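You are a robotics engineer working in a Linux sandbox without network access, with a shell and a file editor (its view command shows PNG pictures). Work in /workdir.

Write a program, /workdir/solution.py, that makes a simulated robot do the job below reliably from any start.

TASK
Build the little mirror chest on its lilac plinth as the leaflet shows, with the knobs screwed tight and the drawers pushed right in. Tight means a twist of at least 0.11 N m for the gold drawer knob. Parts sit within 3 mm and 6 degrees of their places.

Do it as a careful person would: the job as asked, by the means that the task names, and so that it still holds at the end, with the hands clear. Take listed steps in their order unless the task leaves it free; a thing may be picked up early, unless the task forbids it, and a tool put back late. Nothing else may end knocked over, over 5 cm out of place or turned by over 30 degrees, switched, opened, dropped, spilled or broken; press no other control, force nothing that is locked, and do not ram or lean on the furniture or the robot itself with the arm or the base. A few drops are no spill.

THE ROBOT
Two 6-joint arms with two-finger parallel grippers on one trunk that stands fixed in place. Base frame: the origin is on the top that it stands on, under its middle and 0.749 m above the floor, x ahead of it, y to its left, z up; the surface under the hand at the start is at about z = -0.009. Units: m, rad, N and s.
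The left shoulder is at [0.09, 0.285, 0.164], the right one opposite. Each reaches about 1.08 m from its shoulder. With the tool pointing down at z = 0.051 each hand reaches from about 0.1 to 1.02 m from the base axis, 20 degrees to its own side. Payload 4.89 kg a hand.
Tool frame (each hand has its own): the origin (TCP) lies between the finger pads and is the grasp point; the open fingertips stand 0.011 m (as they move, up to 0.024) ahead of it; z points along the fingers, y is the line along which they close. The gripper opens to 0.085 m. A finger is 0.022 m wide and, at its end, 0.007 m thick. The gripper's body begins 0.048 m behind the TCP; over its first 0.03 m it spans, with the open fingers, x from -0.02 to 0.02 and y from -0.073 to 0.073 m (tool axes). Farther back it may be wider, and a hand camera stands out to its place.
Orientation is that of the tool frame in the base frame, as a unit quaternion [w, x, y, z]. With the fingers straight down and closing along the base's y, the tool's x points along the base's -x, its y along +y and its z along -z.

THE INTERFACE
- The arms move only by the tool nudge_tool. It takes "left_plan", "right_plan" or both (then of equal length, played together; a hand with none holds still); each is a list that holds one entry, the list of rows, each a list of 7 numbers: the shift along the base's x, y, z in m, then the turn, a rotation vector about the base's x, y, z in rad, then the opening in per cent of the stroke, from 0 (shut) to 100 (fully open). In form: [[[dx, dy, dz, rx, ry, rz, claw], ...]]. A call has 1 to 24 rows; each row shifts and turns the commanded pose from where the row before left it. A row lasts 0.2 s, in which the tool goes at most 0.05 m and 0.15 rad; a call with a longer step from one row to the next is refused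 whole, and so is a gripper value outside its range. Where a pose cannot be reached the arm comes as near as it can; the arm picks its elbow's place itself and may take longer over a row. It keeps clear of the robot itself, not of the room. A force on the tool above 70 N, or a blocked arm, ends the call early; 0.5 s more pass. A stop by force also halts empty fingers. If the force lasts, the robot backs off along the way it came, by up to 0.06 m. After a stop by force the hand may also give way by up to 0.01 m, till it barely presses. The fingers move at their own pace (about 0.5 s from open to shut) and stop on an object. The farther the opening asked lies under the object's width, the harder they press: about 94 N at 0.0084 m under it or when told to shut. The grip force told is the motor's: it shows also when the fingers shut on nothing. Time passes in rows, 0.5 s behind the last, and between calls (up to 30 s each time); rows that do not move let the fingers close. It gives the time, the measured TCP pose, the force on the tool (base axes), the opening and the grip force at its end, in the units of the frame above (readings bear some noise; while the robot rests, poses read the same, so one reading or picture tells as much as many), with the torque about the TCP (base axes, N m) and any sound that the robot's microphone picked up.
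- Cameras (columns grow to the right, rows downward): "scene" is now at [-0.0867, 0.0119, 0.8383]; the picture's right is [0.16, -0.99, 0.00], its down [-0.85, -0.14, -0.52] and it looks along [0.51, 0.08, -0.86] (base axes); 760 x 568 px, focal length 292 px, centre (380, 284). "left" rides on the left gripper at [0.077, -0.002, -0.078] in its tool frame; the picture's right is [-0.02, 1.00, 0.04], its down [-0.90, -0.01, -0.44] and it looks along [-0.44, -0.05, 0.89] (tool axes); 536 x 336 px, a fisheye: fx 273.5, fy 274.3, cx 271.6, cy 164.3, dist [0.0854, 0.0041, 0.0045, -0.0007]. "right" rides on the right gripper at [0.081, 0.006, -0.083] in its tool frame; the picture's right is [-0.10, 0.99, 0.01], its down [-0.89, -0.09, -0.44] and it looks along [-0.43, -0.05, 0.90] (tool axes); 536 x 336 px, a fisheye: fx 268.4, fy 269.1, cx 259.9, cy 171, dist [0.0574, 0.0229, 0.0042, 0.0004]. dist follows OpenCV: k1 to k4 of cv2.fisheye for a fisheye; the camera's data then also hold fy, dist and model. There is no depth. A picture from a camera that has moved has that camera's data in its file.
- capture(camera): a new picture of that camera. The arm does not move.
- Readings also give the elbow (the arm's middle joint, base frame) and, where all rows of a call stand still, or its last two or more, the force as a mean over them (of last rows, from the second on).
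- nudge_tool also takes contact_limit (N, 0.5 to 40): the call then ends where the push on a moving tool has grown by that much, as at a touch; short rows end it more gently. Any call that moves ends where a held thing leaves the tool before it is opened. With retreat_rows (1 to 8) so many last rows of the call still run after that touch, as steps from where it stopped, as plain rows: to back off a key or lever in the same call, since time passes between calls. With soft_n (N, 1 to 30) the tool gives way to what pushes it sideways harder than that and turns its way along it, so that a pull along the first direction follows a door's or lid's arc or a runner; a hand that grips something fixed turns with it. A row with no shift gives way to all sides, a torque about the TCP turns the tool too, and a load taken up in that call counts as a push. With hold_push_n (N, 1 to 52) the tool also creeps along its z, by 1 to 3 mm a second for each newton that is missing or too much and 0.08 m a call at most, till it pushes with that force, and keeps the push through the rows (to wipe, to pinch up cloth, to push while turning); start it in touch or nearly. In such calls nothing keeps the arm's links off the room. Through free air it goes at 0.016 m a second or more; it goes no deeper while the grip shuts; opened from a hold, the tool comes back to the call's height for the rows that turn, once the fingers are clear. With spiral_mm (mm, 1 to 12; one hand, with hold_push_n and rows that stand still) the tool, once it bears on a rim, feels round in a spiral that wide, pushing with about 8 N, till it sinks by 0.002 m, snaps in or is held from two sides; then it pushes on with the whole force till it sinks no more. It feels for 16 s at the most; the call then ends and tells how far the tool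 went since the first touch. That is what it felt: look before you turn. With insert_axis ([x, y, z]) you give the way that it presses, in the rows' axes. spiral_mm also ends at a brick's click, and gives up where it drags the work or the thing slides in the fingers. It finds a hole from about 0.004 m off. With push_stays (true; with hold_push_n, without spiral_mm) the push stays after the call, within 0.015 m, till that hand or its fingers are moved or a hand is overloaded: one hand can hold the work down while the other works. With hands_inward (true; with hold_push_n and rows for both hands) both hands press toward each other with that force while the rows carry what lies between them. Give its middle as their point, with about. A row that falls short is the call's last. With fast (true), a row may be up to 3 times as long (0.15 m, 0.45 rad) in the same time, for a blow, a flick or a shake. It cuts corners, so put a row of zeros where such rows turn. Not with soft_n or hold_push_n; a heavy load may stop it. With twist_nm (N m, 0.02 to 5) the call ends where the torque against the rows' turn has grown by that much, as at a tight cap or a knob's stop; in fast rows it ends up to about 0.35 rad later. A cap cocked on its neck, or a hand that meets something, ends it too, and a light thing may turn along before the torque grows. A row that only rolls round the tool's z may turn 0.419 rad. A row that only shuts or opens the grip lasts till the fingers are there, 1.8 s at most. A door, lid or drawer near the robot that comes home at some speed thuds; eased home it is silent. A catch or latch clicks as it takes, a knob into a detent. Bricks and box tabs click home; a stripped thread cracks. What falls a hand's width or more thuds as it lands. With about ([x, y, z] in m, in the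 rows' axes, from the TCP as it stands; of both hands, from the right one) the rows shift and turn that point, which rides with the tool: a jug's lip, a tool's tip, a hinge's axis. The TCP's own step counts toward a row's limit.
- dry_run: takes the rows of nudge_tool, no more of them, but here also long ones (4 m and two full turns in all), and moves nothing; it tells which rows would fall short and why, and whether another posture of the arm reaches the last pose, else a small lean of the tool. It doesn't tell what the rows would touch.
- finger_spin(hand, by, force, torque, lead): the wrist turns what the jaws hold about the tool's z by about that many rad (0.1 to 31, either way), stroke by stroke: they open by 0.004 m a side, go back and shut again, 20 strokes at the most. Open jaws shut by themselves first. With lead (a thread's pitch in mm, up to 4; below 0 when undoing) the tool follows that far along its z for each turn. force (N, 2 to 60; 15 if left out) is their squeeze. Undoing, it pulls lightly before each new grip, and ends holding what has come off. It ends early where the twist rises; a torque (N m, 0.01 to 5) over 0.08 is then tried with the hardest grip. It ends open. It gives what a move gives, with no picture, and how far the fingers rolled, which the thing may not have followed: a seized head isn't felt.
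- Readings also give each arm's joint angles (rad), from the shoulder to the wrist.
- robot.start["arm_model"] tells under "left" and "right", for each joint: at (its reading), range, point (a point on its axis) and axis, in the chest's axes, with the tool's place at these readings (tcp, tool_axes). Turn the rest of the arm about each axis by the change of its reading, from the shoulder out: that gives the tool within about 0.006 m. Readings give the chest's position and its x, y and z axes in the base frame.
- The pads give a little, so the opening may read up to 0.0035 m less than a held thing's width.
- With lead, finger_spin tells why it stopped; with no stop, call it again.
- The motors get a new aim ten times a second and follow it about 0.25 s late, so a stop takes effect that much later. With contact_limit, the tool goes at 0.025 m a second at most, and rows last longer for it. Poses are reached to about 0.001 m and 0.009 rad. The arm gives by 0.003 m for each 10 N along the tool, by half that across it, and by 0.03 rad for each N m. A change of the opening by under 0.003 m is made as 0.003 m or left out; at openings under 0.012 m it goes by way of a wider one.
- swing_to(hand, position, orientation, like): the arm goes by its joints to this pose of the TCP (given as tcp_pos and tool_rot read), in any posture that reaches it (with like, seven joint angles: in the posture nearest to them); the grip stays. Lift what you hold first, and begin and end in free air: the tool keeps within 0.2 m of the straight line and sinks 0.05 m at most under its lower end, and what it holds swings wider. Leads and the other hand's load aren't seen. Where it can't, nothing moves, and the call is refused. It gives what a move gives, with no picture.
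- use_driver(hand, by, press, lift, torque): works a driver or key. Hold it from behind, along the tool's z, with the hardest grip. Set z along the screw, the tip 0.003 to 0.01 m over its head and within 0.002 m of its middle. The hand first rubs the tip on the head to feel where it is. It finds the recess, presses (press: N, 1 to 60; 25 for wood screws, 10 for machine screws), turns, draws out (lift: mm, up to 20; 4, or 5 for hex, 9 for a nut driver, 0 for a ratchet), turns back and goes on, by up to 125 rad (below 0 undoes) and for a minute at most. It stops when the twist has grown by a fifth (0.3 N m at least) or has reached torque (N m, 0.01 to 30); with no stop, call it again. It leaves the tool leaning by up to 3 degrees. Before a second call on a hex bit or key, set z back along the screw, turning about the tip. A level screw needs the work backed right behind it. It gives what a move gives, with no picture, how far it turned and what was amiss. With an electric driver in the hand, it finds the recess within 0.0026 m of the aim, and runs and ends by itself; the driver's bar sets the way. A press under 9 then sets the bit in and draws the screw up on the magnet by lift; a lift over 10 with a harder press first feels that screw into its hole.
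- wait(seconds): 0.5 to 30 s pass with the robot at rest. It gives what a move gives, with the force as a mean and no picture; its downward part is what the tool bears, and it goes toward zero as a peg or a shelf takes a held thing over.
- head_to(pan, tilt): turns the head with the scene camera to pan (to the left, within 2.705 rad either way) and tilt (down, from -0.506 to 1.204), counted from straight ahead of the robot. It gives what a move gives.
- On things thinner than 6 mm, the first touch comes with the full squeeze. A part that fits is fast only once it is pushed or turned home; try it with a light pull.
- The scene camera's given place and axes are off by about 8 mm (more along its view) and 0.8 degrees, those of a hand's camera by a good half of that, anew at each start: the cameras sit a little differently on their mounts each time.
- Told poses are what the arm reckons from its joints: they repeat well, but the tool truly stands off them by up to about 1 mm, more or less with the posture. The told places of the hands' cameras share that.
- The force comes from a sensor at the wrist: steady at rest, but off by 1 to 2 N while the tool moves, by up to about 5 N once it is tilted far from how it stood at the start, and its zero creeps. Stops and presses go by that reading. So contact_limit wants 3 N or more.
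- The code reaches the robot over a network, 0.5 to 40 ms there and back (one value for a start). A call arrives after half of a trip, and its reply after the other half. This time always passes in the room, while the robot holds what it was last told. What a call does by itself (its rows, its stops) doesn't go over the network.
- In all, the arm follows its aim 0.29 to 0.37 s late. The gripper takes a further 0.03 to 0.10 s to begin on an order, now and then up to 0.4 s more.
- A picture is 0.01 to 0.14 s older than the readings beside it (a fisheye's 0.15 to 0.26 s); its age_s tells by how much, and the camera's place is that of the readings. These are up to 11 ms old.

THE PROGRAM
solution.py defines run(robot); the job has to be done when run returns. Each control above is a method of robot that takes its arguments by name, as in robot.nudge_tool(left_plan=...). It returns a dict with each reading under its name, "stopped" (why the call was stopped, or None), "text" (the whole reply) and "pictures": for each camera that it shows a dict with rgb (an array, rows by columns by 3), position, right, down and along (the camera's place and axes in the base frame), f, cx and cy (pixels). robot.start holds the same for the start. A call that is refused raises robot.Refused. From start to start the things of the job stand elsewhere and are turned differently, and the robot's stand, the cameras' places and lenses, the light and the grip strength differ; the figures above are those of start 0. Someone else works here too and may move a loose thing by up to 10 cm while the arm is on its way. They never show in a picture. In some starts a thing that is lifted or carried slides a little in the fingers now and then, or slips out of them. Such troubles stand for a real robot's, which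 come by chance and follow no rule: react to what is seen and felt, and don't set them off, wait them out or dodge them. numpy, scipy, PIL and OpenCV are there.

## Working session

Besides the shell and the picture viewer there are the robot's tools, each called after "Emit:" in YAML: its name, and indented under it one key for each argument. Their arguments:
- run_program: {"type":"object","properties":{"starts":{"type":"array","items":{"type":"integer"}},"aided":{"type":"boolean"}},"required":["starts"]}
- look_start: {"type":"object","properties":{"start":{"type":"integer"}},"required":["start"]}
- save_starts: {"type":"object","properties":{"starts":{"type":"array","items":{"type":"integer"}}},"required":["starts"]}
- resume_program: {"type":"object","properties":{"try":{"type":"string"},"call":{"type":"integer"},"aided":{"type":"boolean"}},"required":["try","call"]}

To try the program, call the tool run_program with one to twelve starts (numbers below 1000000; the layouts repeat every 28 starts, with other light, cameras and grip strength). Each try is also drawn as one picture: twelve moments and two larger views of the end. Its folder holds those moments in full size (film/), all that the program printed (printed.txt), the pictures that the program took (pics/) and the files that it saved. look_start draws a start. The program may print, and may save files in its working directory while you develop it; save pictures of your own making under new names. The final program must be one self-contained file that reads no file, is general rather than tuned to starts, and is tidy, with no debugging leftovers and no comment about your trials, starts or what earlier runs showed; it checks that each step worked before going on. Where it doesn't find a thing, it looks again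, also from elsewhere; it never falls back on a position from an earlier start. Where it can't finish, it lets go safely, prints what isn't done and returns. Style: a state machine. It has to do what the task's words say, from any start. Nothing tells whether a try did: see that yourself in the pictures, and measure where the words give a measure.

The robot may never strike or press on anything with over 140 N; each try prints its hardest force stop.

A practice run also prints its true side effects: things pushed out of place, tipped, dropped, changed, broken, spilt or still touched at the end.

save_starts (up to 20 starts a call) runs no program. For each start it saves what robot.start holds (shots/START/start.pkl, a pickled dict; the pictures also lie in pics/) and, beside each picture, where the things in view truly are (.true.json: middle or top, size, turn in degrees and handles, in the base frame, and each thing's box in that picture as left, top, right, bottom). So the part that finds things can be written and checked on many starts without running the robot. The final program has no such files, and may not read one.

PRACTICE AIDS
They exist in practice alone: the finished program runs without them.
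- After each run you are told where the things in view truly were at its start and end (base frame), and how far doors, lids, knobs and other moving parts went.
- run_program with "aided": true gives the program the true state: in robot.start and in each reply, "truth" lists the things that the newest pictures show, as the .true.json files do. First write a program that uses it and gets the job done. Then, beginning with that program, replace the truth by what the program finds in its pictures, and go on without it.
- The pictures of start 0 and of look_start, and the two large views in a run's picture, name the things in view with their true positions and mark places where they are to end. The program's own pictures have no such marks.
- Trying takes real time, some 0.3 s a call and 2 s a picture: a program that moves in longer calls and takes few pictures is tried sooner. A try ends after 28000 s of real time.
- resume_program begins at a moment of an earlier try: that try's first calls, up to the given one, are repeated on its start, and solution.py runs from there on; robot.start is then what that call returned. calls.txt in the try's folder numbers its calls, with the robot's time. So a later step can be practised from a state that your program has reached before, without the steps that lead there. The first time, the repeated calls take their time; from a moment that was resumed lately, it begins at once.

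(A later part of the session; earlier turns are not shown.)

```bash
cd /workdir; cat src/i_lookout.py
```

```text
# ------------------------------------------------------------------ looking

class Lookout:
    """Moves the cameras about and keeps the model of the desk and the chest up to date."""

    REGION = np.array([[-0.06, -0.52], [0.74, 0.62]])
    STATIONS = np.array([(0.25, -0.37, 0), (0.44, -0.41, 0), (0.6, -0.32, 0), (0.42, -0.16, 0), (0.29, -0.02, 0), (0.13, -0.13, 0)])
    # distance, roll, tilt, lean, right, down
    CALIBRATION = ((0.24, -145, 0, 0, 0, 5), (0.24, -85, 30, 180, -20, 10), (0.24, -15, 35, -90, 0, 0),
                   (0.22, -15, 40, 180, 0, 15), (0.24, 30, 35, 90, 10, 15), (0.21, 65, 0, 0, -15, 15),
                   (0.24, 120, 0, 0, 0, 0))

    def __init__(self, link, desk):
        self.link, self.desk, self.eyes = link, desk, Eyes(link, desk.arms)
        self.chest, self.gaps = None, []

    @property
    def loose(self):
        """The parts that are neither in the chest nor in a hand."""
        taken = self.chest.things + [arm.load for arm in self.desk.arms]
        return [thing for thing in self.desk.things if isinstance(thing, Part) and thing not in taken]

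    def missing(self, kind):
        return len(self.chest.named(kind.name)) - sum(thing.shape is kind.shape for thing in self.desk.things)

    @property
    def lacking(self):
        return [kind for kind in KINDS.values() if self.missing(kind)]

    def forget(self, thing):
        """Drop a thing that is not where it was, and note where to look for it."""
        note("forget", getattr(getattr(thing, "kind", 0), "name", "rack"), mm(thing.middle, 0))  #!
        self.desk.things.remove(thing)
        self.gaps.append(thing.middle * [1, 1, 0])
        for place in self.chest.places:
            if place.part is thing:
                place.part = None

    # ---- taking pictures

    def safe(self, arm, tools, hands=(None,)):
        """Those of the poses that are clear, also of these other hands, once raised above unknown things."""
        load = arm.load and arm.load.placed(arm.hold)
        tools = np.array([self.desk.lifted(tool, 0.012, arm.width, load) for tool in tools])
        for hand in hands:
            tools = tools[self.desk.clearance(arm, tools, arm.width if load else arm.STROKE, load, hand) > 0.015]
        return tools

    def viewpoints(self, arm, point, offset, hands=(None,)):
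        """The safe poses in which the hand's camera looks at the point from that offset, easiest first."""
        tools = facing(point + offset, heading(np.arange(8) * np.pi / 4), -offset) @ inverse(self.eyes.mounts[arm])
        strain = norm(arm.linkage.solve(tools)[0] - arm.joints) + 3 * tools[:, 2, 2]
        return self.safe(arm, tools[np.argsort(strain)], hands)

    def look_between_fingers(self, arm):
        if not arm.load and arm.opening < arm.STROKE:
            arm.grip(arm.STROKE)
        return self.eyes.look(arm.side)

    def look_from(self, arm, tools):
        """A view from the first of the poses that the arm can get to, or None."""
        for tool in tools[:3]:
            if self.desk.reach(arm, tool):
                return self.look_between_fingers(arm)
        return None

    def look_at(self, point, offset, arm=None):
        """A view of the point from about that offset, by the given arm if it can, else by the other."""
        arm = arm or min(self.desk.arms, key=lambda arm: norm(point - arm.linkage.base) + bool(arm.load))
        for slant, arm in itertools.product((1, 0.5, 0), (arm, self.desk.other(arm))):
            view = self.look_from(arm, self.viewpoints(arm, point, norm(offset) * unit(offset * [slant, slant, 1])))
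            if view:
                return view
        return None

    def look_down(self, point, height, arm=None):
        """A view of a point on the desk, from above or, near the desk's borders, from farther in."""
        point = np.r_[point[:2], self.desk.height]
        inward = np.r_[(0.28, 0) - point[:2], 0]
        for pull in (0.15, 0.5):
            view = self.look_at(point + pull * inward / 2, EZ * height + pull * inward / 2, arm)
            if view:
                return [view]
        return []

    def look_about(self, point, distance):
        """Views of a point on the desk from above and from all sides."""
        sides = heading(np.arange(4) * np.pi / 2 + self.desk.chance.uniform(0, np.pi))
        views = (self.look_at(np.r_[point[:2], self.desk.height], distance * unit(EZ + 0.6 * side)) for side in (0, *sides))
        return list(filter(None, views))

    def look_round(self, point, sides):
        """Views of a point of the chest from above its front, from each of the sides (-1 to 1)."""
        offsets = [self.chest.plinth.pose[:3, :3] @ unit([0.7 * side, -0.8, 0.9]) * 0.22 for side in sides]
        arm = min(self.desk.arms, key=lambda arm: norm(arm.aim[:3, 3] - point))
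        return [view for view in (self.look_at(point, offset, arm) for offset in offsets) if view]

    # ---- the first look round

    def find_plinth(self):
        """Find the room and the plinth, and calibrate the cameras on the plinth."""
        desk = self.desk
        self.link.call("head_to", pan=desk.chance.uniform(-0.08, 0.08), tilt=1.05)
        scene = self.eyes.look("scene")
        desk.set_room(*find_room(scene, desk.height))
        lids = likely_spots([scene], PLINTH.high[:2], desk.height + 0.01, self.REGION)[:2]
        hints = sorted((lid[:3, 3] for _, lid in lids), key=lambda hint: norm(hint - (0.27, 0.05, 0)))
        for hint in [*hints, *self.STATIONS[::-1], *self.STATIONS * [1, -1, 1]]:
            views, region = self.look_down(hint, 0.3), around(hint, 0.13)
            found = [pair for scale in (0.92, 0.97, 1.02) if views
                     for pair in sightings([Thing(PLINTH, pose(), scale)], views, desk, region, 1, slack(5, 4, 10, 1))]
            score, plinth = max(found, key=lambda pair: pair[0], default=(0, None))
            note("plinth?", mm(hint, 0), [round(pair[0], 2) for pair in found])  #!
            if score > 0.58:
                plinth.pose = levelled(plinth.pose, desk.height)
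                self.calibrate_on(plinth, [scene])
                desk.things, desk.height = [plinth], plinth.pose[2, 3]
                desk.set_room(*find_room(scene, desk.height))
                self.chest = Chest(plinth)
                return
        raise Trouble("the plinth was not found")

    def calibrate_on(self, plinth, views):
        for arm in sorted(self.desk.arms, key=lambda arm: norm(arm.aim[:3, 3] - plinth.middle)):
            for distance, roll, tilt, *rest in self.CALIBRATION:
                tools = [self.eyes.aiming(arm, plinth.middle, distance, roll, tilt * part, *rest)
                         for part in (1, 0.7, 0.4, 0)]
                views += filter(None, [self.look_from(arm, self.safe(arm, tools))])
        errors = calibrate(plinth, views)
        note("cal", r1(errors, 2), round(plinth.scale, 4), mm(plinth.pose[:3, 3]))  #!
        if len(views) < 6 or (errors > 0.5).sum() > 1:
            raise Trouble("the views of the plinth do not agree")

    # ---- searching

    def search(self):
        """Look about where things went missing and then, if the kit is not complete, all over the desk."""
        gaps, self.gaps = self.gaps[:2], []
        for gap in gaps:
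            views = self.look_about(gap, 0.3)
            self.take_stock(views)
            for kind in self.lacking:
                self.find_fallen(kind, views, around(gap, 0.17))
        if self.lacking or not gaps:
            shift = self.desk.chance.uniform(-0.04, 0.04, 3) * (len(self.desk.things) > 1)
            views = [view for arm, station in itertools.product(self.desk.arms, self.STATIONS)
                     for view in self.look_down(station * arm.linkage.mirror + shift, 0.34, arm)]
            self.take_stock(views)
            for kind in self.lacking:
                self.find_parts(kind, views)
            for kind in self.lacking:
                self.find_fallen(kind, views, self.REGION)
        self.gaps = []

    def take_stock(self, views):
        if not views:
            raise Trouble("the desk could not be looked at")
        self.find_chest(views)
        self.notice_gaps(views)
        self.find_racks(views)

    def find_chest(self, views):
        """Find the chest anew if it is not where it was."""
        chest, top = self.chest, self.chest.named("top")[0].part
        things = sorted(chest.things, key=lambda thing: thing is not top)
        near = best_views(things[0], views, self.desk.things)
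        if seen_share(things[0], near[0], ()) < 0.7 or self.track_chest(near) > 0.5:
            return
        models = [thing.placed(inverse(chest.plinth.pose) @ thing.pose) for thing in things]
        for score, found in sightings(models, views, self.desk.among([]), self.REGION, 3)[:1]:
            note("chest anew?", score, mm(found.middle, 0))  #!
            if score > 0.5:
                move_all(things, found.pose @ inverse(things[0].pose))

    def notice_gaps(self, views):
        """Forget the things that the views should show well, but don't."""
        for thing in self.desk.without(self.chest.plinth, *(arm.load for arm in self.desk.arms)).things:
            others, trial = self.desk.without(thing).things, thing.placed(thing.pose)
            near = [view for view in views if norm(view.eye - thing.middle) < 0.42 and seen_share(thing, view, others) > 0.6]
            if near and all(likeness(trial, [view], others) < 0.5 for view in near):
                near = best_views(trial, near, others)
                fit([trial], near, others, slack(3, 3, 1))
                note(" doubt", getattr(getattr(thing, "kind", 0), "name", "rack"), likeness(trial, near, others))  #!
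                if likeness(trial, near, others) < 0.38:
                    self.forget(thing)

    def find_racks(self, views):
        desk = self.desk
        for shape in RACKS:
            rack, *parts = full_rack(shape, self.chest.scale)
            known = [thing for thing in desk.things if thing.shape is shape]
            if not known:
                found = sightings([rack, *(part for part in parts if self.missing(part.kind))], views, desk, self.REGION, 3)
                note("racks", [(round(score, 2), mm(thing.middle[:2], 0)) for score, thing in found])  #!
                known = [thing for score, thing in found[:1] if score > 0.48]
                desk.things += known
            expected = [part.placed(rack.pose @ part.pose) for rack in known for part in parts]
            expected = [part for part in expected if self.missing(part.kind) and not overlaps(part, self.loose, -2 * MM)]
            for part in expected:
                score = pin_down([part], views, desk.things + expected, [slack(2, 16 if part.shape is POST else 1), slack(6, 3, 2, 14)])
                note(" in rack", part.kind.name, score)  #!
                if self.missing(part.kind) and score > 0.45:
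                    desk.things.append(part)

    def find_parts(self, kind, views):
        """Find parts that stand upright on the desk; a doubtful one is looked at from near by."""
        desk = self.desk
        found = sightings([Part(kind, pose(), self.chest.scale)], views, desk, self.REGION, 3 * self.missing(kind) + 1)
        note("found", kind.name, [(round(score, 2), mm(part.middle[:2], 0)) for score, part in found if score > 0.25])  #!
        for score, part in found:
            if score < 0.33 or not self.missing(kind) or overlaps(part, desk.things, 3 * MM):
                continue
            if score < 0.6:
                score = pin_down([part], views + self.look_down(part.middle, 0.2), desk.things)
                note(" close", score)  #!
            if score > 0.5:
                desk.things.append(part)

    def find_fallen(self, kind, views, region):
        """Find parts that may lie any way up; each likely one is looked at from near by."""
        desk, model, spots = self.desk, Part(kind, pose(), self.chest.scale), []
        for score, guess in fallen_sightings(model, views, desk, region):
            if score < 0.33 or not self.missing(kind) or len(spots) > 2:
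                break
            if all(norm(guess.middle - spot) > 0.03 for spot in spots):
                spots.append(guess.middle)
                near = self.look_about(guess.middle, 0.22) or views
                found = fallen_sightings(model, near, desk, around(guess.middle, 0.04))[:1]
                note("fallen?", kind.name, score, mm(guess.middle, 0), [(round(s, 2), mm(p.middle, 0), r1(p.pose[2, :3], 2)) for s, p in found])  #!
                desk.things += [part for score, part in found if score > 0.55]

    # ---- keeping track

    def track_chest(self, views, but=None):
        """Fit the chest as a whole; tells the share of its edges that was seen."""
        plinth, things = self.chest.plinth, self.chest.things
        move_all(things, levelled(plinth.pose, self.desk.height) @ inverse(plinth.pose))
        start, fitted = plinth.pose, [thing for thing in things if thing is not but]
        seen = locate(fitted, views, self.desk.things, [slack(1.5, 0.7), slack(7, 3.5), slack(20, 9)])
        if seen < 0.45:
            move_all(fitted, start @ inverse(plinth.pose))
        move_all(set(things) - set(fitted), plinth.pose @ inverse(start))
        note("  chest", seen, rel(start, plinth.pose))  #!
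        return seen

    def see_chest(self, views, but=None):
        if self.track_chest(views, but) < 0.45:
            self.gaps.append(self.chest.plinth.middle)
            raise Trouble("the chest is not where it was")

    def see_part(self, part, views, *slacks):
        """Fit a part by itself; one that is not there is forgotten."""
        start = part.pose
        locate([part], views, self.desk.things, slacks)
        support = edge_support([part], views, self.desk.things)
        note("  part", part.kind.name, share(support), len(support), likeness(part, views, self.desk.things), rel(start, part.pose))  #!
        if len(support) < 20:
            part.pose = start
        elif likeness(part, views, self.desk.things) < 0.4:
            self.forget(part)
            raise Trouble(f"the {part.kind.name} is not where it was")

    def look_across(self, arm, point, way):
        """The other hand's view of the arm's load near that point, along the line on which the fingers close.

        That hand keeps clear of the way (poses) that the arm is to go.
        The arms reckon a little differently, so the view is shifted to agree about the chest.
        """
        other, chest, across = self.desk.other(arm), self.chest, unit(arm.tool[:3, 1] * [1, 1, 0])
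        across = across * np.copysign(1, across @ (other.linkage.base - point))
        offsets = [0.26 * unit(turned(turn * DEG * EZ)[:3, :3] @ across * side + rise * EZ)
                   for turn, rise in ((0, 0.8), (30, 0.8), (-30, 0.8), (40, 1.3), (-40, 1.3)) for side in (1, -1)]
        hands = [hand_at(tool, arm.width + RELEASE_GAP) for tool in (arm.tool, *way)]
        for tool in (tool for offset in offsets for tool in self.viewpoints(other, point, offset, hands)[:1]):
            if self.desk.withdraw(other, tool):
                view, start = self.look_between_fingers(other), chest.plinth.pose
                self.see_chest([view])
                back = start @ inverse(chest.plinth.pose)
                move_all(chest.things, back)
                view.told = back @ view.told
                return [view]
        return []

    def see_load(self, arm, views):
        """Find how the part sits in the fingers."""
        arm.load.pose = arm.tool @ arm.hold
        slacks = [np.r_[np.array([shift, 0.6, shift]) * MM, np.array([0.7, turn, 0.7]) * DEG]
                  for shift, turn in ((1.5, 1.5), (6, 6), (12, 18))]
        start = arm.hold  #!
        seen = locate([arm.load], views, self.chest.things, slacks, arm.tool @ pose(EZ * 0.01),
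                      enough=0.9 if len(views) > 1 else 0.7)
        note("  load", seen, len(views), rel(pose(), inverse(arm.tool) @ arm.load.pose @ inverse(start)))  #!
        if seen < 0.42:
            raise Trouble(f"the {arm.load.kind.name} has shifted too far in the fingers")
        arm.hold = inverse(arm.tool) @ arm.load.pose
        for view in views:
            view.held = {arm.load: copy.copy(arm.load)}

    def is_seated(self, place, views):
        """Whether a placed part is in its seat (a drawer may stand out of it); None if the views don't show it."""
        self.see_chest(views, but=place.part)
        part, model = place.part, self.chest.model(place)
        if len(edge_support([part], views, self.desk.things)) < 20:
            return None
        if place.host:
            part.pose = model.pose @ pose(EZ * self.chest.standing_out(place.host))
        seen = locate([part], views, self.desk.things, [slack(1.5, 1, 1.5, 0.7), slack(5, 3, 7, 3)])
        mouths = part.kind.tips + EZ * part.kind.depth
        misses = (part.to_world(mouths) - model.to_world(mouths)) @ model.pose[:3, :3]
        note("  seated?", part.kind.name, len(views), seen, mm(norm(misses[:, :2]).max()), mm(misses[:, 2].max()), rel(model.pose, part.pose))  #!
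        deep = bool(place.host) or misses[:, 2].max() < (0.04 if part.kind.name == "drawer" else 2.4 * MM)
        seated = bool(seen > 0.3 and norm(misses[:, :2]).max() < 4 * MM and deep)
        if seated:
            part.pose = model.pose @ pose(EZ * misses[:, 2].mean() * (part.kind.name == "drawer"))
        return seated
```

```bash
cd /workdir; cat src/j_skills.py
```

```text
# ------------------------------------------------------------------ handling the parts

class Handling:
    """Carries out a plan: takes a part, and sets it down again."""

    def __init__(self, lookout, plan):
        self.lookout, self.desk, self.chest = lookout, lookout.desk, lookout.chest
        self.plan, self.arm, self.part, self.place = plan, plan.arm, plan.part, plan.place
        self.span = plan.grip.width * plan.part.scale

    def look(self):
        return self.lookout.eyes.look(self.arm.side)

    def hover(self):
        """Bring the open hand before the part; gives the view from there."""
        plan, arm = self.plan, self.arm
        self.desk.make_way(arm, backed([plan.pick, plan.goal @ inverse(plan.hold)], (0, HOVER)))
        arm.opening = self.span + PICK_GAP
        self.desk.travel(arm, plan.pick @ pose(-EZ * HOVER))
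        return self.look()

    def pinch(self, tool):
        arm = self.arm
        arm.settle(tool @ pose(-EZ * HOVER * 0.7))
        if arm.glide(tool, 0.12, contact_limit=8):
            raise Trouble(f"the fingers met something on their way to the {self.part.kind.name}")
        arm.settle(tool)
        arm.grip(0)
        note("  grip", mm(arm.width), mm(self.span), r1(arm.force))  #!
        if not -4 * MM < arm.width - self.span < 2 * MM:
            raise Trouble(f"the {self.part.kind.name} is not between the fingers")

    def take(self):
        """Lift the part; tells False if it has moved, so that the plan is out of date."""
        plan, arm, part = self.plan, self.arm, self.part
        part.pose = plan.pick @ plan.hold
        self.lookout.see_part(part, [self.hover()], slack(3, 3, 1, 0.7), slack(14, 14, 1, 0.7))
        distance, angle = apart(plan.pick, part.pose @ inverse(plan.hold))
        if distance > 6 * MM or angle > 10 * DEG:
            return False
        self.plan = plan._replace(pick=part.pose @ inverse(plan.hold))
        self.pinch(self.plan.pick)
        arm.load, arm.hold, arm.span = part, plan.hold, arm.width
        arm.follow(arm.line(arm.aim, pose(EZ * 0.02) @ arm.aim, 0.2))
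        return True

    def let_go(self):
        self.arm.load = None
        self.arm.grip(self.span + RELEASE_GAP)
        self.arm.back_off()

    def lower(self):
        """Go straight down till the part bears on something, and let it go there."""
        height = self.part.to_world(self.part.shape.cover)[:, 2].min() - self.desk.height
        self.arm.glide(pose(-EZ * (height + 0.01)) @ self.arm.aim, 0.045, contact_limit=4)
        self.let_go()

    def set_down(self, goal):
        arm = self.arm
        self.desk.travel(arm, pose(EZ * 0.04) @ goal @ inverse(arm.hold))
        arm.settle(pose(EZ * 0.02) @ goal @ inverse(arm.hold))
        self.lower()
        note("  set down", rel(goal, self.part.pose))  #!
        self.part.pose = goal
        self.lookout.see_part(self.part, [self.look()], slack(3, 3, 1, 0.7), slack(14, 14, 1, 0.7))

    def deliver(self):
        self.set_down(self.plan.goal)

    def put_back(self):
        self.set_down(self.plan.pick @ self.plan.hold)

    def break_off(self):
        """Get the hand clear after a step has failed."""
        if self.arm.lost_load:
            self.lookout.forget(self.arm.load)
            self.arm.load = None
        if not self.arm.load and self.desk.clearance(self.arm, self.arm.tool, self.arm.width)[0] < 0.02:
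            self.arm.grip(max(self.arm.opening, self.arm.width + RELEASE_GAP))
            self.arm.back_off()


class Dragging(Handling):
    """Slides the plinth across the desk by its long wall."""

    def deliver(self):
        chest, arm, tool = self.chest, self.arm, inverse(self.plan.hold)
        self.lookout.see_chest([self.hover()])
        self.pinch(chest.plinth.pose @ tool)
        stopped = arm.play(arm.line(chest.plinth.pose, self.plan.goal, 0.3) @ tool, contact_limit=15)
        move_all(chest.things, arm.tool @ inverse(chest.plinth.pose @ tool))
        self.let_go()
        self.lookout.see_chest([self.look()])
        if stopped:
            raise Trouble("the plinth did not slide freely")


class Pushing(Handling):
    """Pushes a drawer home. Once it is there, the whole chest slides on a little."""

    def tool_at(self, out):
        return self.chest.goal(self.place) @ pose(EZ * out) @ inverse(self.plan.hold)

    def deliver(self):
        arm, out = self.arm, self.chest.standing_out(self.place)
        self.desk.make_way(arm, [self.tool_at(0), self.tool_at(0.05)])
        arm.opening = self.plan.grip.width
        self.desk.travel(arm, self.tool_at(out + 0.025))
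        self.lookout.see_chest([self.look()], but=self.place.part)
        arm.settle(self.tool_at(out + 6 * MM))
        arm.glide(self.tool_at(-2.5 * MM), 0.06, contact_limit=12)
        arm.glide(self.tool_at(8 * MM))
        self.place.part.pose = self.chest.goal(self.place)
        self.place.pushes += 1
        arm.back_off()


class Fitting(Handling):
    """Fits a part into its place, and tries again a little to the side if it does not go in."""

    OFFSETS = np.array([(0, 0), (0, 0.8), (0, -0.8), (0.9, 0), (-0.9, 0), (1.7, 0.4), (-1.7, -0.4)]) * MM

    def __init__(self, lookout, plan):
        super().__init__(lookout, plan)
        self.depth = self.part.kind.depth * self.part.scale
        self.lead, self.views = 4 * MM + self.depth / 10, []

    @property
    def goal(self):
        return self.chest.goal(self.place)

    @property
    def left(self):
        """How far the part still has to go."""
        return (inverse(self.goal) @ self.part.pose)[2, 3]

    def tool_at(self, out, up=0.0):
        return self.goal @ pose((0, up, out)) @ inverse(self.arm.hold)

    def measure(self, across=True):
        """See where the chest stands, and how the part sits in the fingers, if asked also from the side."""
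        lookout, view = self.lookout, self.look()
        self.views.append(view)
        lookout.see_chest(self.views)
        way = [self.tool_at(self.depth), *backed(self.tool_at(self.part.kind.short), (0, 0.07))[0]]
        side = lookout.look_across(self.arm, apply(self.goal, EZ * (self.depth + 0.02)), way) if across else []
        lookout.see_load(self.arm, [view, *side])

    def size_up(self, tools, across=True):
        """Measure from each of the poses, and see how the parts sit that are to take this one."""
        self.views = []
        for tool in tools[:-1]:
            if self.desk.reach(self.arm, tool):
                self.measure(across=False)
        self.desk.travel(self.arm, tools[-1])
        self.measure(across)
        for host in self.chest.mouths(self.place)[1]:
            if host is not self.chest.plinth:
                start = host.pose  #!
                fit([host], self.views, self.desk.things, slack(0.7, 0.7, 0.3))
                note("  host", rel(start, host.pose))  #!

    def line_up(self, offset):
        """Bring the part's tips before the mouths of its seat, as near as the motors' resolution allows."""
        arm, part, axes = self.arm, self.part, self.goal[:3, :3]
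        targets = self.chest.mouths(self.place)[0] + axes @ [*offset, self.lead]
        for _ in range(4):
            points, exact = part.to_world(part.kind.tips), step_between(part.pose, self.goal)[3:]
            turns = (np.round(exact / Arm.RESOLUTION[3:]) + list(itertools.product((-1, 0, 1), repeat=3))) * Arm.RESOLUTION[3:]
            misses = targets - apply(turned(turns, arm.tool[:3, 3]), points)
            shifts = np.round(misses.mean(1) / Arm.RESOLUTION[:3]) * Arm.RESOLUTION[:3]
            errors = np.abs((misses - shifts[:, None]) @ axes * [1, 1, 0.25]).max((1, 2))
            k = np.argmin(errors + 0.008 * norm(turns - exact))
            if np.abs((targets - points) @ axes * [1, 1, 0.25]).max() < max(0.3 * MM, errors[k] + 0.1 * MM):
                break
            arm.nudge(np.r_[shifts[k], turns[k]])
        note("  lined up", _, mm(offset), mm((part.to_world(part.kind.tips) - targets)[[0, -1]] @ axes))  #!

    def push(self, out, limit):
        """Move the part straight on till it is that far out of its place, or bears on something."""
        self.arm.rest()
        self.arm.glide(pose(self.goal[:3, 2] * (out - self.left)) @ self.arm.aim, 0.045, contact_limit=limit)
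        note("  pushed", rel(self.goal, self.part.pose), r1(self.arm.force))  #!

    def draw_out(self):
        self.arm.settle(pose(self.goal[:3, 2] * max(0.0, self.depth + self.lead - self.left)) @ self.arm.aim)

    def deliver(self):
        self.approach()
        for offset in self.OFFSETS:
            if self.attempt(offset):
                return self.finish()
            self.draw_out()
            self.views = []
        raise Trouble(f"the {self.part.kind.name} does not go into its place")

    def finish(self):
        self.place.part = self.part
        self.let_go()

    def break_off(self):
        super().break_off()
        if self.arm.load and apart(self.goal @ pose(EZ * self.left), self.part.pose)[0] < 0.01:
            self.draw_out()


class Seating(Fitting):
    """Lowers a part into its slots or onto its pegs."""

    @property
    def entered(self):
        return self.left < max(0.4 * self.depth, self.depth - 8 * MM)

    def approach(self):
        asides = (0.09, -0.09, 0) if self.part.kind.name == "top" else (0,)
        self.size_up([self.tool_at(self.depth + 0.05) @ pose(EY * aside) for aside in asides])
        self.arm.settle(self.tool_at(self.depth + 0.03))
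        if self.arm.glide(self.tool_at(self.depth + self.lead + MM), 0.12, contact_limit=5):
            raise Trouble(f"the {self.part.kind.name} met something above its place")

    def attempt(self, offset):
        self.measure()
        self.line_up(offset)
        self.push(-2 * MM, 5)
        if not self.entered:
            self.push(-3 * MM, 9)
        firm = not any(host.shape is POST for host in self.chest.mouths(self.place)[1])
        if firm and not self.entered:
            self.arm.play([self.arm.aim] * 3, hold_push_n=15, spiral_mm=3)
            note("  spiral", rel(self.goal, self.part.pose), r1(self.arm.force))  #!
            self.push(-2 * MM, 5)
        if self.entered and self.left > 1.5 * MM:
            self.push(-2 * MM, 8)
        return self.entered

    def finish(self):
        super().finish()
        self.part.pose = self.goal


class Sliding(Fitting):
    """Slides a drawer into its bay, as far as the fingers can follow."""

    FLOAT = 2 * MM

    def approach(self):
        self.size_up([self.tool_at(self.depth + 0.02, 0.04)])
        self.arm.settle(self.tool_at(self.depth + 0.015, self.FLOAT))

    def attempt(self, offset):
        """The chest is light: a drawer that misses pushes it along, which only a look can tell."""
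        self.measure()
        self.line_up(1.5 * offset[::-1] + (0, self.FLOAT))
        self.push(self.depth - 12 * MM, 4)
        self.lookout.see_chest([self.look()])
        if self.left > self.depth - 6 * MM:
            return False
        self.push(self.part.kind.short, 5)
        return self.left < self.depth - 0.03

    def finish(self):
        left = self.left
        super().finish()
        self.part.pose = self.goal @ pose(EZ * left)


class Screwing(Fitting):
    """Screws a knob onto its drawer while the other hand holds the chest down.

    The hand is too bulky to lie along the stud, so it slants and swings round it, stroke by stroke.
    """

    SNUG, TIGHT, FIRM, MOST_TWIST = 0.11, 0.22, 0.35, 0.6
    LONG_THREAD, MOST_TURN = 48, 70

    def __init__(self, lookout, plan):
        super().__init__(lookout, plan)
        self.helper, self.strokes, self.stud = self.desk.other(self.arm), None, None

    def swing(self, start, end, out):
        """The tool's way between two points of the stroke (0 to 1), with the knob that far out."""
        shares = np.linspace(start, end, 2 + int(abs(end - start) * self.strokes.swing / 0.12))
        return swung(self.stud, self.arm.hold, self.strokes.first + shares * self.strokes.swing, out)

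    def tool_in_stroke(self, where, out):
        return self.swing(where, where, out)[0]

    def wrench(self):
        """The force and the torque on the tool, in the stud's frame."""
        arm = self.arm
        torque = arm.reading("moment") + np.cross(arm.tool[:3, 3] - self.stud[:3, 3], arm.force)
        return (np.array([arm.force, torque]) @ self.stud[:3, :3]).ravel()

    def feel(self, axis, steps, force):
        """Creep against an axis of the stud till that force is felt; tells whether it was."""
        self.arm.rest()
        idle = self.wrench()
        for _ in range(steps):
            self.arm.play([pose(-self.stud[:3, axis] * MM) @ self.arm.aim] * 3)
            note("   feel", axis, rel(self.stud, self.arm.tool @ self.arm.hold)[:3], r1(self.wrench() - idle)[:3])  #!
            if (self.wrench() - idle)[axis] > force:
                return True
        return False

    def plan_strokes(self):
        self.stud = self.goal
        self.strokes = strokes(self.desk.without(self.part), self.chest, self.arm, self.goal, self.arm.hold)
        note("  strokes", r1(np.array(self.strokes[:3]) / DEG))  #!
        if self.strokes.swing < 15 * DEG:
            raise Trouble("there is no room to turn the knob")

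    def approach(self):
        helper = self.helper
        self.size_up([self.tool_at(0.045)], across=False)
        self.plan_strokes()
        helper.opening = 0.0
        self.desk.travel(helper, pose(EZ * 0.03) @ self.strokes.pressing)
        helper.settle(pose(EZ * 4 * MM) @ self.strokes.pressing)
        idle, helper.busy = helper.force, True
        helper.play([helper.aim] * 10, hold_push_n=28, push_stays=True)
        note("  pressing", r1(helper.force - idle), rel(self.strokes.pressing, helper.tool))  #!
        if (helper.force - idle)[2] < 15:
            raise Trouble("the chest could not be held down")
        self.size_up([self.tool_in_stroke(0.5, KNOB_STANDOFF)], across=False)
        self.arm.follow(self.swing(0.5, 1, KNOB_STANDOFF))

    def attempt(self, offset):
        """Start the thread. If it has caught, the drawer follows a pull and then bears the knob."""
        arm, mouth = self.arm, self.chest.mouths(self.place)[0][0]
        self.stud = self.goal @ pose(np.r_[apply(inverse(self.goal), mouth)[:2] + 1.3 * offset, 0])
        arm.follow(self.swing(1, 0, 0.016))
        arm.settle(self.tool_in_stroke(0, self.depth + 2 * MM))
        self.feel(2, 12, 5)
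        out = (inverse(self.stud) @ arm.aim @ arm.hold)[2, 3]
        touch = (inverse(self.stud) @ self.part.pose)[2, 3] + 0.5 * MM
        arm.follow(self.swing(0, 1, out))
        self.stud = self.stud @ pose(EZ * (touch - KNOB_OUT))
        arm.glide(self.tool_in_stroke(1, self.depth + 3 * MM), 0.1)
        caught = self.feel(1, 4, 2.5)
        arm.glide(self.tool_in_stroke(1, self.depth + 3 * MM))
        return caught

    @property
    def progress(self):
        """Where in the stroke the tool stands."""
        x, y = (inverse(self.stud) @ self.arm.aim @ self.arm.hold)[:2, 0]
        return (np.arctan2(-y, x) - self.strokes.first) / self.strokes.swing

    def regrip(self, opening):
        self.arm.arrive(self.swing(self.progress, 0, KNOB_OUT))
        self.arm.grip(opening)

    def release(self):
        """Open the fingers; tells the twist that the knob bore till then."""
        loaded = self.wrench()
        self.arm.grip(self.arm.span + RELEASE_GAP)
        note("   stroke", r1(self.progress, 2), r1(loaded - self.wrench(), 2))  #!
        return (loaded - self.wrench())[5]

    def stroke(self):
        """Turn the knob on with a light grip, which slips before the thread can suffer."""
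        self.regrip(self.arm.span - 3.5 * MM)
        path = [*self.swing(0, 1, KNOB_OUT)[1:], *self.swing(1, 1, KNOB_OUT)]
        stopped = self.arm.play(path, twist_nm=self.MOST_TWIST)
        return max(self.release(), self.SNUG * stopped)

    def tighten(self):
        """Turn the knob on with a full grip, in small steps, till it resists firmly."""
        self.regrip(0)
        self.arm.rest()
        idle = self.wrench()
        for angle in np.arange(2, 24, 2) * DEG:
            self.arm.play([self.tool_in_stroke(angle / self.strokes.swing, KNOB_OUT)] * 3)
            note("   tighten", r1(self.wrench() - idle, 2))  #!
            if (self.wrench() - idle)[5] > self.FIRM:
                break
        return self.release()

    def finish(self):
        arm, place = self.arm, self.place
        arm.glide(self.tool_in_stroke(1, KNOB_OUT), 0.1)
        place.part, place.fault, arm.load, self.part.pose = self.part, "is not tight", None, self.goal
        arm.grip(arm.span + RELEASE_GAP)
        for turn in np.arange(0, self.MOST_TURN, self.strokes.swing):
            if (self.stroke() >= self.SNUG or turn > self.LONG_THREAD) and self.tighten() > self.TIGHT:
                place.fault = None
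                break
        self.break_off()

    def break_off(self):
        try:
            super().break_off()
        finally:
            if self.helper.busy:
                self.helper.busy = False
                self.helper.back_off()
```

```bash
cd /workdir; cat src/k_builder.py; cat dev/load.py; cat dev/build.py
```

```text
# ------------------------------------------------------------------ the state machine

class State(enum.Enum):
    SURVEY = "find the room and the plinth, and calibrate the cameras"
    SEARCH = "find the parts that are not accounted for"
    CHOOSE = "plan what to do next"
    FETCH = "take the planned part"
    DELIVER = "fit it, or set it down, drag the plinth or push a drawer"
    CHECK = "see that the part sits in its place"
    INSPECT = "look the finished chest over"
    RECOVER = "get the hands clear after a step has failed"
    GIVE_UP = "let go safely"
    FINISH = "park the arms and report"


class Builder:
    """Each state has a method of its name, which does the work and tells the next state."""

    MOST_SETBACKS, MOST_JOBS, MOST_PUSHES, FAIR_COST = 8, 20, 5, 9
    FITTINGS = {"drawer": Sliding, "knob": Screwing}
    ENCLOSED = "long wall", "short wall", "pane"

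    def __init__(self, robot):
        self.link = Link(robot)
        self.desk = Desk([Arm(self.link, side) for side in SIDES])
        self.lookout = Lookout(self.link, self.desk)
        self.site, self.job, self.failed, self.moved = None, None, [], []
        self.searches = self.setbacks = self.jobs = self.record = 0

    @property
    def chest(self):
        return self.lookout.chest

    def run(self, state=State.SURVEY):
        while state:
            checkpoint(self, state.name)  #!
            try:
                state = getattr(self, state.name.lower())()
            except Trouble as trouble:
                print(f"{state.name}: {trouble}")
                note("TROUBLE", trouble)  #!
                self.setbacks += 1
                state = State.RECOVER if self.setbacks <= self.MOST_SETBACKS else State.GIVE_UP

    def survey(self):
        for arm in self.desk.arms:
            parking = self.desk.parkings[arm][0]
            if not self.desk.reach(arm, parking):
                arm.follow(arm.linkage.sweep(arm.aim, parking))
        self.lookout.find_plinth()
        return State.SEARCH

    def search(self):
        self.searches += 1
        self.lookout.search()
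        if not self.chest.named("top")[0].part:
            self.site = Site(self.desk, self.chest)
        if self.lookout.lacking:
            raise Trouble("not found: " + ", ".join(kind.name for kind in self.lookout.lacking))
        return State.CHOOSE

    def choose(self):
        chest, lookout = self.chest, self.lookout
        wanted = KINDS.values() if self.searches < 2 else [place.kind for place in chest.open[:1]]
        if lookout.gaps or not self.site or any(lookout.missing(kind) for kind in wanted):
            return State.SEARCH
        self.jobs += 1
        if self.jobs > self.MOST_JOBS:
            return State.GIVE_UP
        if self.job and self.job.arm.load:
            return State.DELIVER
        if self.site.reached or chest.named("top")[0].part:
            self.site.pose = chest.plinth.pose
        self.job = self.setting_aside(self.site.astray()) or self.closing() or self.clearing() or self.shifting() or self.fitting()
        if not self.job:
            return State.INSPECT
        note("plan", type(self.job).__name__, self.job.part.kind.name, self.job.arm.side, self.job.plan.cost, "tilt", self.job.plan.grip.tilt / DEG)  #!
        return State.DELIVER if isinstance(self.job, (Pushing, Dragging)) else State.FETCH

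    def closing(self):
        """The job of pushing in a drawer that stands out, if there is one."""
        for place in self.chest.named("drawer"):
            if place.part and self.chest.standing_out(place) > 1.2 * MM and place.pushes < self.MOST_PUSHES:
                plan = cheapest(drawer_pushes(self.desk, self.chest, place))
                return Pushing(self.lookout, plan) if plan else self.setting_aside(self.site.in_front())
        return None

    def clearing(self):
        """The job of moving a part that would be in the chest's way, if there is one."""
        return None if self.chest.places[1].part else self.setting_aside(self.site.in_the_way())

    def shifting(self):
        """The job of dragging the plinth to its site, once the long wall is in to hold it by."""
        site = self.site
        plan = self.chest.places[0].part and not site.reached and not site.in_the_path() and site.drag()
        return Dragging(self.lookout, plan) if plan else None

    def fitting(self):
        """The job of fitting the leaflet's next part or, failing that, of making room for it."""
        if not self.chest.open:
            return None
        kind = self.chest.open[0].kind
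        parts = [part for part in self.lookout.loose if part.kind is kind]
        takes = [take for part in parts for take in self.takes(part, kind.grips)]
        plans = (cheapest(put_in(self.desk, self.chest, take, place) for take in takes)
                 for place in self.chest.open if place.kind is kind)
        plan = next(filter(None, plans), None)
        if not plan or plan.cost > self.FAIR_COST:
            near = [other for other in self.site.movable if any(overlaps(other, [part], -0.08) for part in parts)]
            room = cheapest(Site.puts(self.desk, self.chest, self.chest.open[0]))
            ahead = [] if room and room.cost < self.FAIR_COST / 2 else self.site.in_front()
            job = self.setting_aside(ahead + parts + near + self.site.in_front() * (not plan))
            if job:
                return job
        if not plan:
            self.moved = []
            raise Trouble(f"there is no way to fit the {kind.name}")
        return self.FITTINGS.get(kind.name, Seating)(self.lookout, plan)

    def takes(self, part, grips):
        """The ways to take a part; those that are like a plan that has failed cost more."""
        return [plan._replace(cost=plan.cost + sum(1 + (plan.grip is old.grip) + 2 * (plan.part is old.part)
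                                                   for old in self.failed if plan.arm is old.arm))
                for plan in picks(self.desk, part, itertools.product(self.desk.arms, grips))]

    def setting_aside(self, parts):
        """The job of moving the first of these parts that can be moved and has not just been."""
        plans = (self.site.set_aside(part, self.takes(part, part.all_grips))
                 for part in dict.fromkeys(parts) if part not in self.moved)
        return next((Handling(self.lookout, plan) for plan in plans if plan), None)

    def fetch(self):
        return State.DELIVER if self.job.take() else State.CHOOSE

    def deliver(self):
        self.job.deliver()
        if self.job.part.upright:
            self.moved.append(self.job.part)
        return State.CHECK if self.job.place else State.CHOOSE

    def check(self):
        place, lookout = self.job.place, self.lookout
        views = [self.job.look()]
        if place.kind.name in ("top", "knob") or not lookout.is_seated(place, views):
            views += lookout.look_round(place.part.middle, (-1, 1))
            if place.host:
                lookout.is_seated(place.host, views)
            if lookout.is_seated(place, views) is False:
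                place.part = None
                raise Trouble(f"the {place.kind.name} does not sit in its place")
        if len(self.chest.things) > self.record:
            self.record, self.setbacks, self.jobs, self.failed, self.moved = len(self.chest.things), 0, 0, [], []
        return State.CHOOSE

    def inspect(self):
        chest = self.chest
        views = self.lookout.look_round(chest.plinth.at(0, -10, 90)[:3, 3], (-1, 0, 1))
        for place in chest.places:
            if place.kind.name not in self.ENCLOSED and self.lookout.is_seated(place, views) is False:
                place.fault = "does not sit in its place"
        if self.closing():
            return State.CHOOSE
        for place in chest.named("drawer"):
            if chest.standing_out(place) > 2.5 * MM:
                place.fault = "is not pushed right in"
        return State.FINISH

    def recover(self):
        if self.job:
            self.failed.append(self.job.plan)
            self.job.break_off()
            if self.job.arm.load and self.setbacks % 2 == 0:
                self.job.put_back()
            if not self.job.arm.load:
                self.job = None
        return State.CHOOSE if self.chest else State.SURVEY

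    def give_up(self):
        for step in (self.job.break_off, self.job.put_back, self.job.lower) if self.job else ():
            with contextlib.suppress(Trouble):
                step()
            if not self.job.arm.load:
                break
        return State.FINISH

    def finish(self):
        for arm in self.desk.arms:
            with contextlib.suppress(Trouble):
                self.desk.travel(arm, self.desk.parkings[arm][0])
        places = self.chest.places if self.chest else Chest(None).places
        faults = [f"a {place.kind.name} {place.fault if place.part else 'is not fitted'}"
                  for place in places if place.fault or not place.part]
        print("Not done: " + "; ".join(faults) + "." if faults else "The chest is built.")


def run(robot):
    Builder(robot).run()
"""exec solution.py (dev build) and give access to saved states/shots"""
import os,sys; os.environ['OMP_NUM_THREADS']='1'; sys.path.insert(0,'/workdir/dev'); os.chdir('/workdir')
import glob
from build import records
from mont import mont
from fake import Fake,truth_of
exec(compile(''.join(open(f).read() for f in sorted(glob.glob('/workdir/src/*.py'))+['/workdir/dev/hooks.py']+[f'/workdir/dev/{x}' for x in os.environ.get('EXTRA','').split(',') if x]),'sol','exec'))
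note=lambda *a:print(*[round(float(x),2) if isinstance(x,(float,np.floating)) else x for x in a])
unpack=_load
def rundir(run): return glob.glob(f'/workdir/runs/{run}')[0]
def state(run,calls): return _load([s for s in records(rundir(run)+'/states.pkl') if s[0]<=calls][-1][2],None)
def shots(run): return {r[0]:r for r in records(rundir(run)+'/shots.pkl')}
def view_of(rec,after=None):
    """the view, and the builder as it was when the picture was taken (or at record `after`)"""
    n,name,r,data=rec; b=_load((after or rec)[3],None); P=dict(r['pictures'][name]); P['rgb']=cv2.imdecode(P['rgb'],1); b.link.readings.update(r,pictures={name:P})
    v=b.lookout.eyes.view(name); v.number=n; return v,b
def draw(view,things,others=(),k=2,box=None):
    x0,y0,w,h=box or (0,0,*view.image.shape[1::-1]); im=cv2.resize(np.asarray(view.picture['rgb'])[y0:y0+h,x0:x0+w],None,fx=k,fy=k,interpolation=cv2.INTER_CUBIC)
    for t in things:
        for u in view.edges(t,list(dict.fromkeys([*things,*others])),1).pixels-[x0,y0]: cv2.circle(im,tuple(int(x) for x in np.round(((u+.5)*k-.5)*8)),6,(0,255,0),-1,cv2.LINE_AA,3)
    return im
if __name__=='__main__':
    S=shots(sys.argv[1]); idx=eval(sys.argv[2])
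    mont([cv2.imdecode(S[i][2]['pictures'][S[i][1]]['rgb'],1) for i in idx],int(sys.argv[3]),'my/v.png',float(sys.argv[4]),list(idx),True)
"""python3 dev/build.py final | EXP.py [RUN CALL|STATE_INDEX]"""
import sys,glob,pickle,base64,re
src=''.join(open(f).read() for f in sorted(glob.glob('/workdir/src/*.py')))
def records(path):
    with open(path,'rb') as f:
        while True:
            try: yield pickle.load(f)
            except EOFError: return
if __name__=='__main__':
    if sys.argv[1]=='final': src=''.join(l for l in src.splitlines(True) if not l.rstrip().endswith('#!'))
    else:
        src+=open('/workdir/dev/hooks.py').read()+'\nRESUME=None\n'
        if len(sys.argv)>2:
            S=[s for s in records(glob.glob(f'/workdir/runs/{sys.argv[2]}/states.pkl')[0]) if s[0]==int(sys.argv[3])][-1 if len(sys.argv)<5 else int(sys.argv[4])]; print('resume',S[:2])
            src+='RESUME=%r\n'%base64.b64encode(pickle.dumps(S))
        src+=''.join(open('/workdir/dev/'+f).read() for f in sys.argv[1].split(',') if f!='dev')
        if len(sys.argv)>2 and sys.argv[1]=='dev': src+='def run(robot):\n    b,state=restore(robot); b.run(State[state])\n'
    compile(src,'solution.py','exec'); open('/workdir/solution.py','w').write(src)
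```

```bash
cd /workdir; cat dev/hooks.py; cat dev/ed.py; cat dev/top.py; cat dev/whynot.py; ls runs | tail -14; ls runs/030_start50
```

```text
# ---- development hooks
import pickle,time,io,base64,zlib,traceback,os
np.set_printoptions(suppress=True,linewidth=220,legacy="1.25")
_G=globals(); _S=dict(calls=0,n=0,link=None)
def _names(): return {**{k:v for k,v in _G.items() if isinstance(v,(type,Shape))and not k.startswith('_') and k!='Rotation'},**{'kind '+k:v for k,v in KINDS.items()}}
def _dump(b):
    ids={id(v):k for k,v in _names().items()}; ids[id(b.link.robot)]='robot'; f=io.BytesIO()
    class P(pickle.Pickler):
        def persistent_id(s,o): return ids.get(id(o)) or ('none' if isinstance(o,View) else None)
    r=b.link.readings; b.link.readings={k:v for k,v in r.items() if k not in('pictures',)}
    P(f).dump(b); b.link.readings=r; return zlib.compress(f.getvalue())
def _load(data,robot):
    N={**_names(),'robot':robot,'none':None}
    class U(pickle.Unpickler):
        def persistent_load(s,k): return N[k]
    return U(io.BytesIO(zlib.decompress(data))).load()
def mm(v,d=1): return np.round(np.asarray(v,float)*1000,d).tolist()
def r1(v,d=1): return np.round(np.asarray(v,float),d).tolist()
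def rel(a,b):
    s=step_between(pose(),inverse(a)@b); return mm(s[:3])+r1(s[3:]/DEG)
def note(*a):
    with open('log.txt','a') as f: print('%5.0f #%d'%(_S['link'].readings['time'] if _S['link'] else 0,_S['calls']),*[round(float(x),2) if isinstance(x,(float,np.floating)) else x for x in a],file=f)
def said(r): return ' | '.join(l for l in r.get('text','').split('\n') if l.strip() and not l.startswith(('time','left_','right_','chest','head','left joints','right joints','taken')))
_call=Link.call
def _counted(self,control,**k):
    _S['link']=self; _S['calls']+=1; r=_call(self,control,**k); t=said(r)
    if t: note('   said:',t.replace('the force on the tool changed by as much as was asked','TOUCH').replace("; the commanded pose now lies on the row's line, as far along as the tool got",'')[:300])
    return r
Link.call=_counted
_look=Eyes.look
def _kept(self,name):
    v=_look(self,name); os.makedirs('.',exist_ok=True); v.number=_S['calls']
    with open('shots.pkl','ab') as f:
        P=dict(v.picture); P['rgb']=cv2.imencode('.png',np.asarray(P['rgb']))[1]
        pickle.dump((v.number,name,{**{k:x for k,x in self.link.readings.items() if k not in('pictures','arm_model','text')},'pictures':{name:P}},_dump(_S['b']) if 'b' in _S else None),f)
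    return v
Eyes.look=_kept
def checkpoint(b,state):
    _S.update(b=b,state=state); note('==',state)
    with open('states.pkl','ab') as f: pickle.dump((_S['calls'],state,_dump(b)),f)
def restore(robot):
    calls,state,data=pickle.loads(base64.b64decode(RESUME)); b=_load(data,robot); _S.update(calls=calls,b=b,link=b.link); b.link.readings.update(robot.start); return b,state
TRUE={'short':'short wall','long':'long wall','chest top':'top','floral':'drawer','post':'post','pane':'pane','rail':'rail','knob':'knob'}
def true_pose(t): return pose([*t['centre'][:2],t['foot_top_z'][0]])@turned(EZ*t['yaw']*DEG)
def why(d,arm,T,width,**k):
    q,m=arm.linkage.solve(T[None]); c=d.clearance(arm,T,width,**k)[0]
    if m[0]<=0: return 'reach %s'%r1(q[0],2)
    gaps,things,beside=Desk.last; names=['desk','desk-wrist']+[n+x for n in [['pole','plateL','plateR','corner','leaflet'][d.fixtures.index(t)] if t in d.fixtures else 'hand2' if t is beside else getattr(getattr(t,'kind',0),'name','rack/plinth') for t in things] for x in('','-arm')]+['hand-self','hand-other','arm-other','wrist-self']
    i=int(np.argmin([g.min() for g in gaps])); return '%s[%d] %.0f'%(names[i],gaps[i].argmin(),c*1000) if c<.03 else 'ok'
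def no_way(d,arm,goal):
    w=max(arm.width,arm.opening); load=arm.load and arm.load.placed(arm.hold); o=d.other(arm)
    for n,T in(('from',arm.aim),('to',goal)):
        note('no way',arm.side,n,mm(T[:3,3],0),r1(T[:3,2]),[why(d,arm,d.lifted(T,h,w,load),w,load=load) for h in(-1,.012,.06,.135)],'| beside',why(d,arm,T,w,load=load,beside=o.hand),len(d.refuges(arm,T)))
    note('no way: other can go',[d.route(o,p,arm.hand) is not None for p in d.refuges(arm,[goal,arm.aim])[:4]],o.busy)
import re
def sub(f,a,b,n=1):
    p='/workdir/'+(f if '/' in f else 'src/'+f); s=open(p).read(); assert s.count(a)>=1 and (n is None or s.count(a)==n),(f,a,s.count(a)); open(p,'w').write(s.replace(a,b))
"""top view of the desk model: python3 dev/top.py RUN:CALL ... -> my/v.png"""
from load import *
import load
def topview(b,k=620,label=''):
    im=np.full((int(.9*k),int(1.3*k),3),255,np.uint8); P=lambda p:np.round(np.c_[(.7-p[...,1].ravel())*k,(.8-p[...,0].ravel())*k]).astype(np.int32)
    for t in b.desk.fixtures+b.desk.things:
        for m,h,f in zip(t.shape.middles,t.shape.halves,t.shape.full):
            if f: cv2.polylines(im,[cv2.convexHull(P(t.to_world(m+h*CORNERS)))],True,(0,0,0) if t in b.desk.things else (150,150,150),1,cv2.LINE_AA)
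        if t.shape in (DRAWER,PLINTH) and t.pose[2,2]>.9: cv2.arrowedLine(im,*map(tuple,P(np.array([t.at()[:3,3],t.at(0,45 if t.shape is DRAWER else -90)[:3,3]]))),(255,0,0),1,cv2.LINE_AA)
    if b.site: cv2.polylines(im,[cv2.convexHull(P(apply(b.site.pose,Site.FOOT)))],True,(0,160,0),1,cv2.LINE_AA)
    for a in b.desk.arms: cv2.circle(im,tuple(P(a.tool[:3,3])[0]),5,(0,0,255),-1)
    cv2.putText(im,label,(5,20),0,.7,(200,0,0),2); return im
if __name__=='__main__':
    mont([topview(state(a.split(':')[0],int((a+':9999').split(':')[1])),430,a) for a in sys.argv[1:]],3,'my/v.png',1)
"""python3 dev/whynot.py RUN[:CALL] KIND"""
import sys; sys.path.insert(0,'/workdir/dev')
from load import *
a=sys.argv[1]; b=state(a.split(':')[0],int((a+':9999').split(':')[1])); d=b.desk
for part in [p for p in b.lookout.loose if p.kind.name==sys.argv[2]][:1]:
    print(mm(part.middle,0))
    for arm in d.arms:
        for g in part.kind.grips[:int(sys.argv[3]) if len(sys.argv)>3 else 8]:
            T=part.pose@part.twins@part.tool_for(g); T=T[T[:,2,2]<-.3][:1 if part.kind.name!='x' else 9]
            for t in T:
                W=[why(d,arm,w,g.width*part.scale+PICK_GAP) for w in backed(t,(0,.03,HOVER))[0]]
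                print(arm.side,round(g.tilt/DEG),r1(t[:3,0]),W[0],'|',W[2],'| ref',[len(d.refuges(arm,w)) for w in backed(t,(0,HOVER))[0]])
    P=list(picks(d,part)); print([(p.arm.side,round(p.grip.tilt/DEG),round(p.cost,1),round(min(put_in(d,b.chest,p,pl).cost for pl in b.chest.open if pl.kind is part.kind),1)) for p in P])
fake22
fake23
fake24
fake25
fake26
fake27
fake3
fake39
fake4
fake5
fake6
fake7
fake8
fake9
calls.txt
film
film.png
log.txt
pics
printed.txt
shots.pkl
solution.py
states.pkl
```

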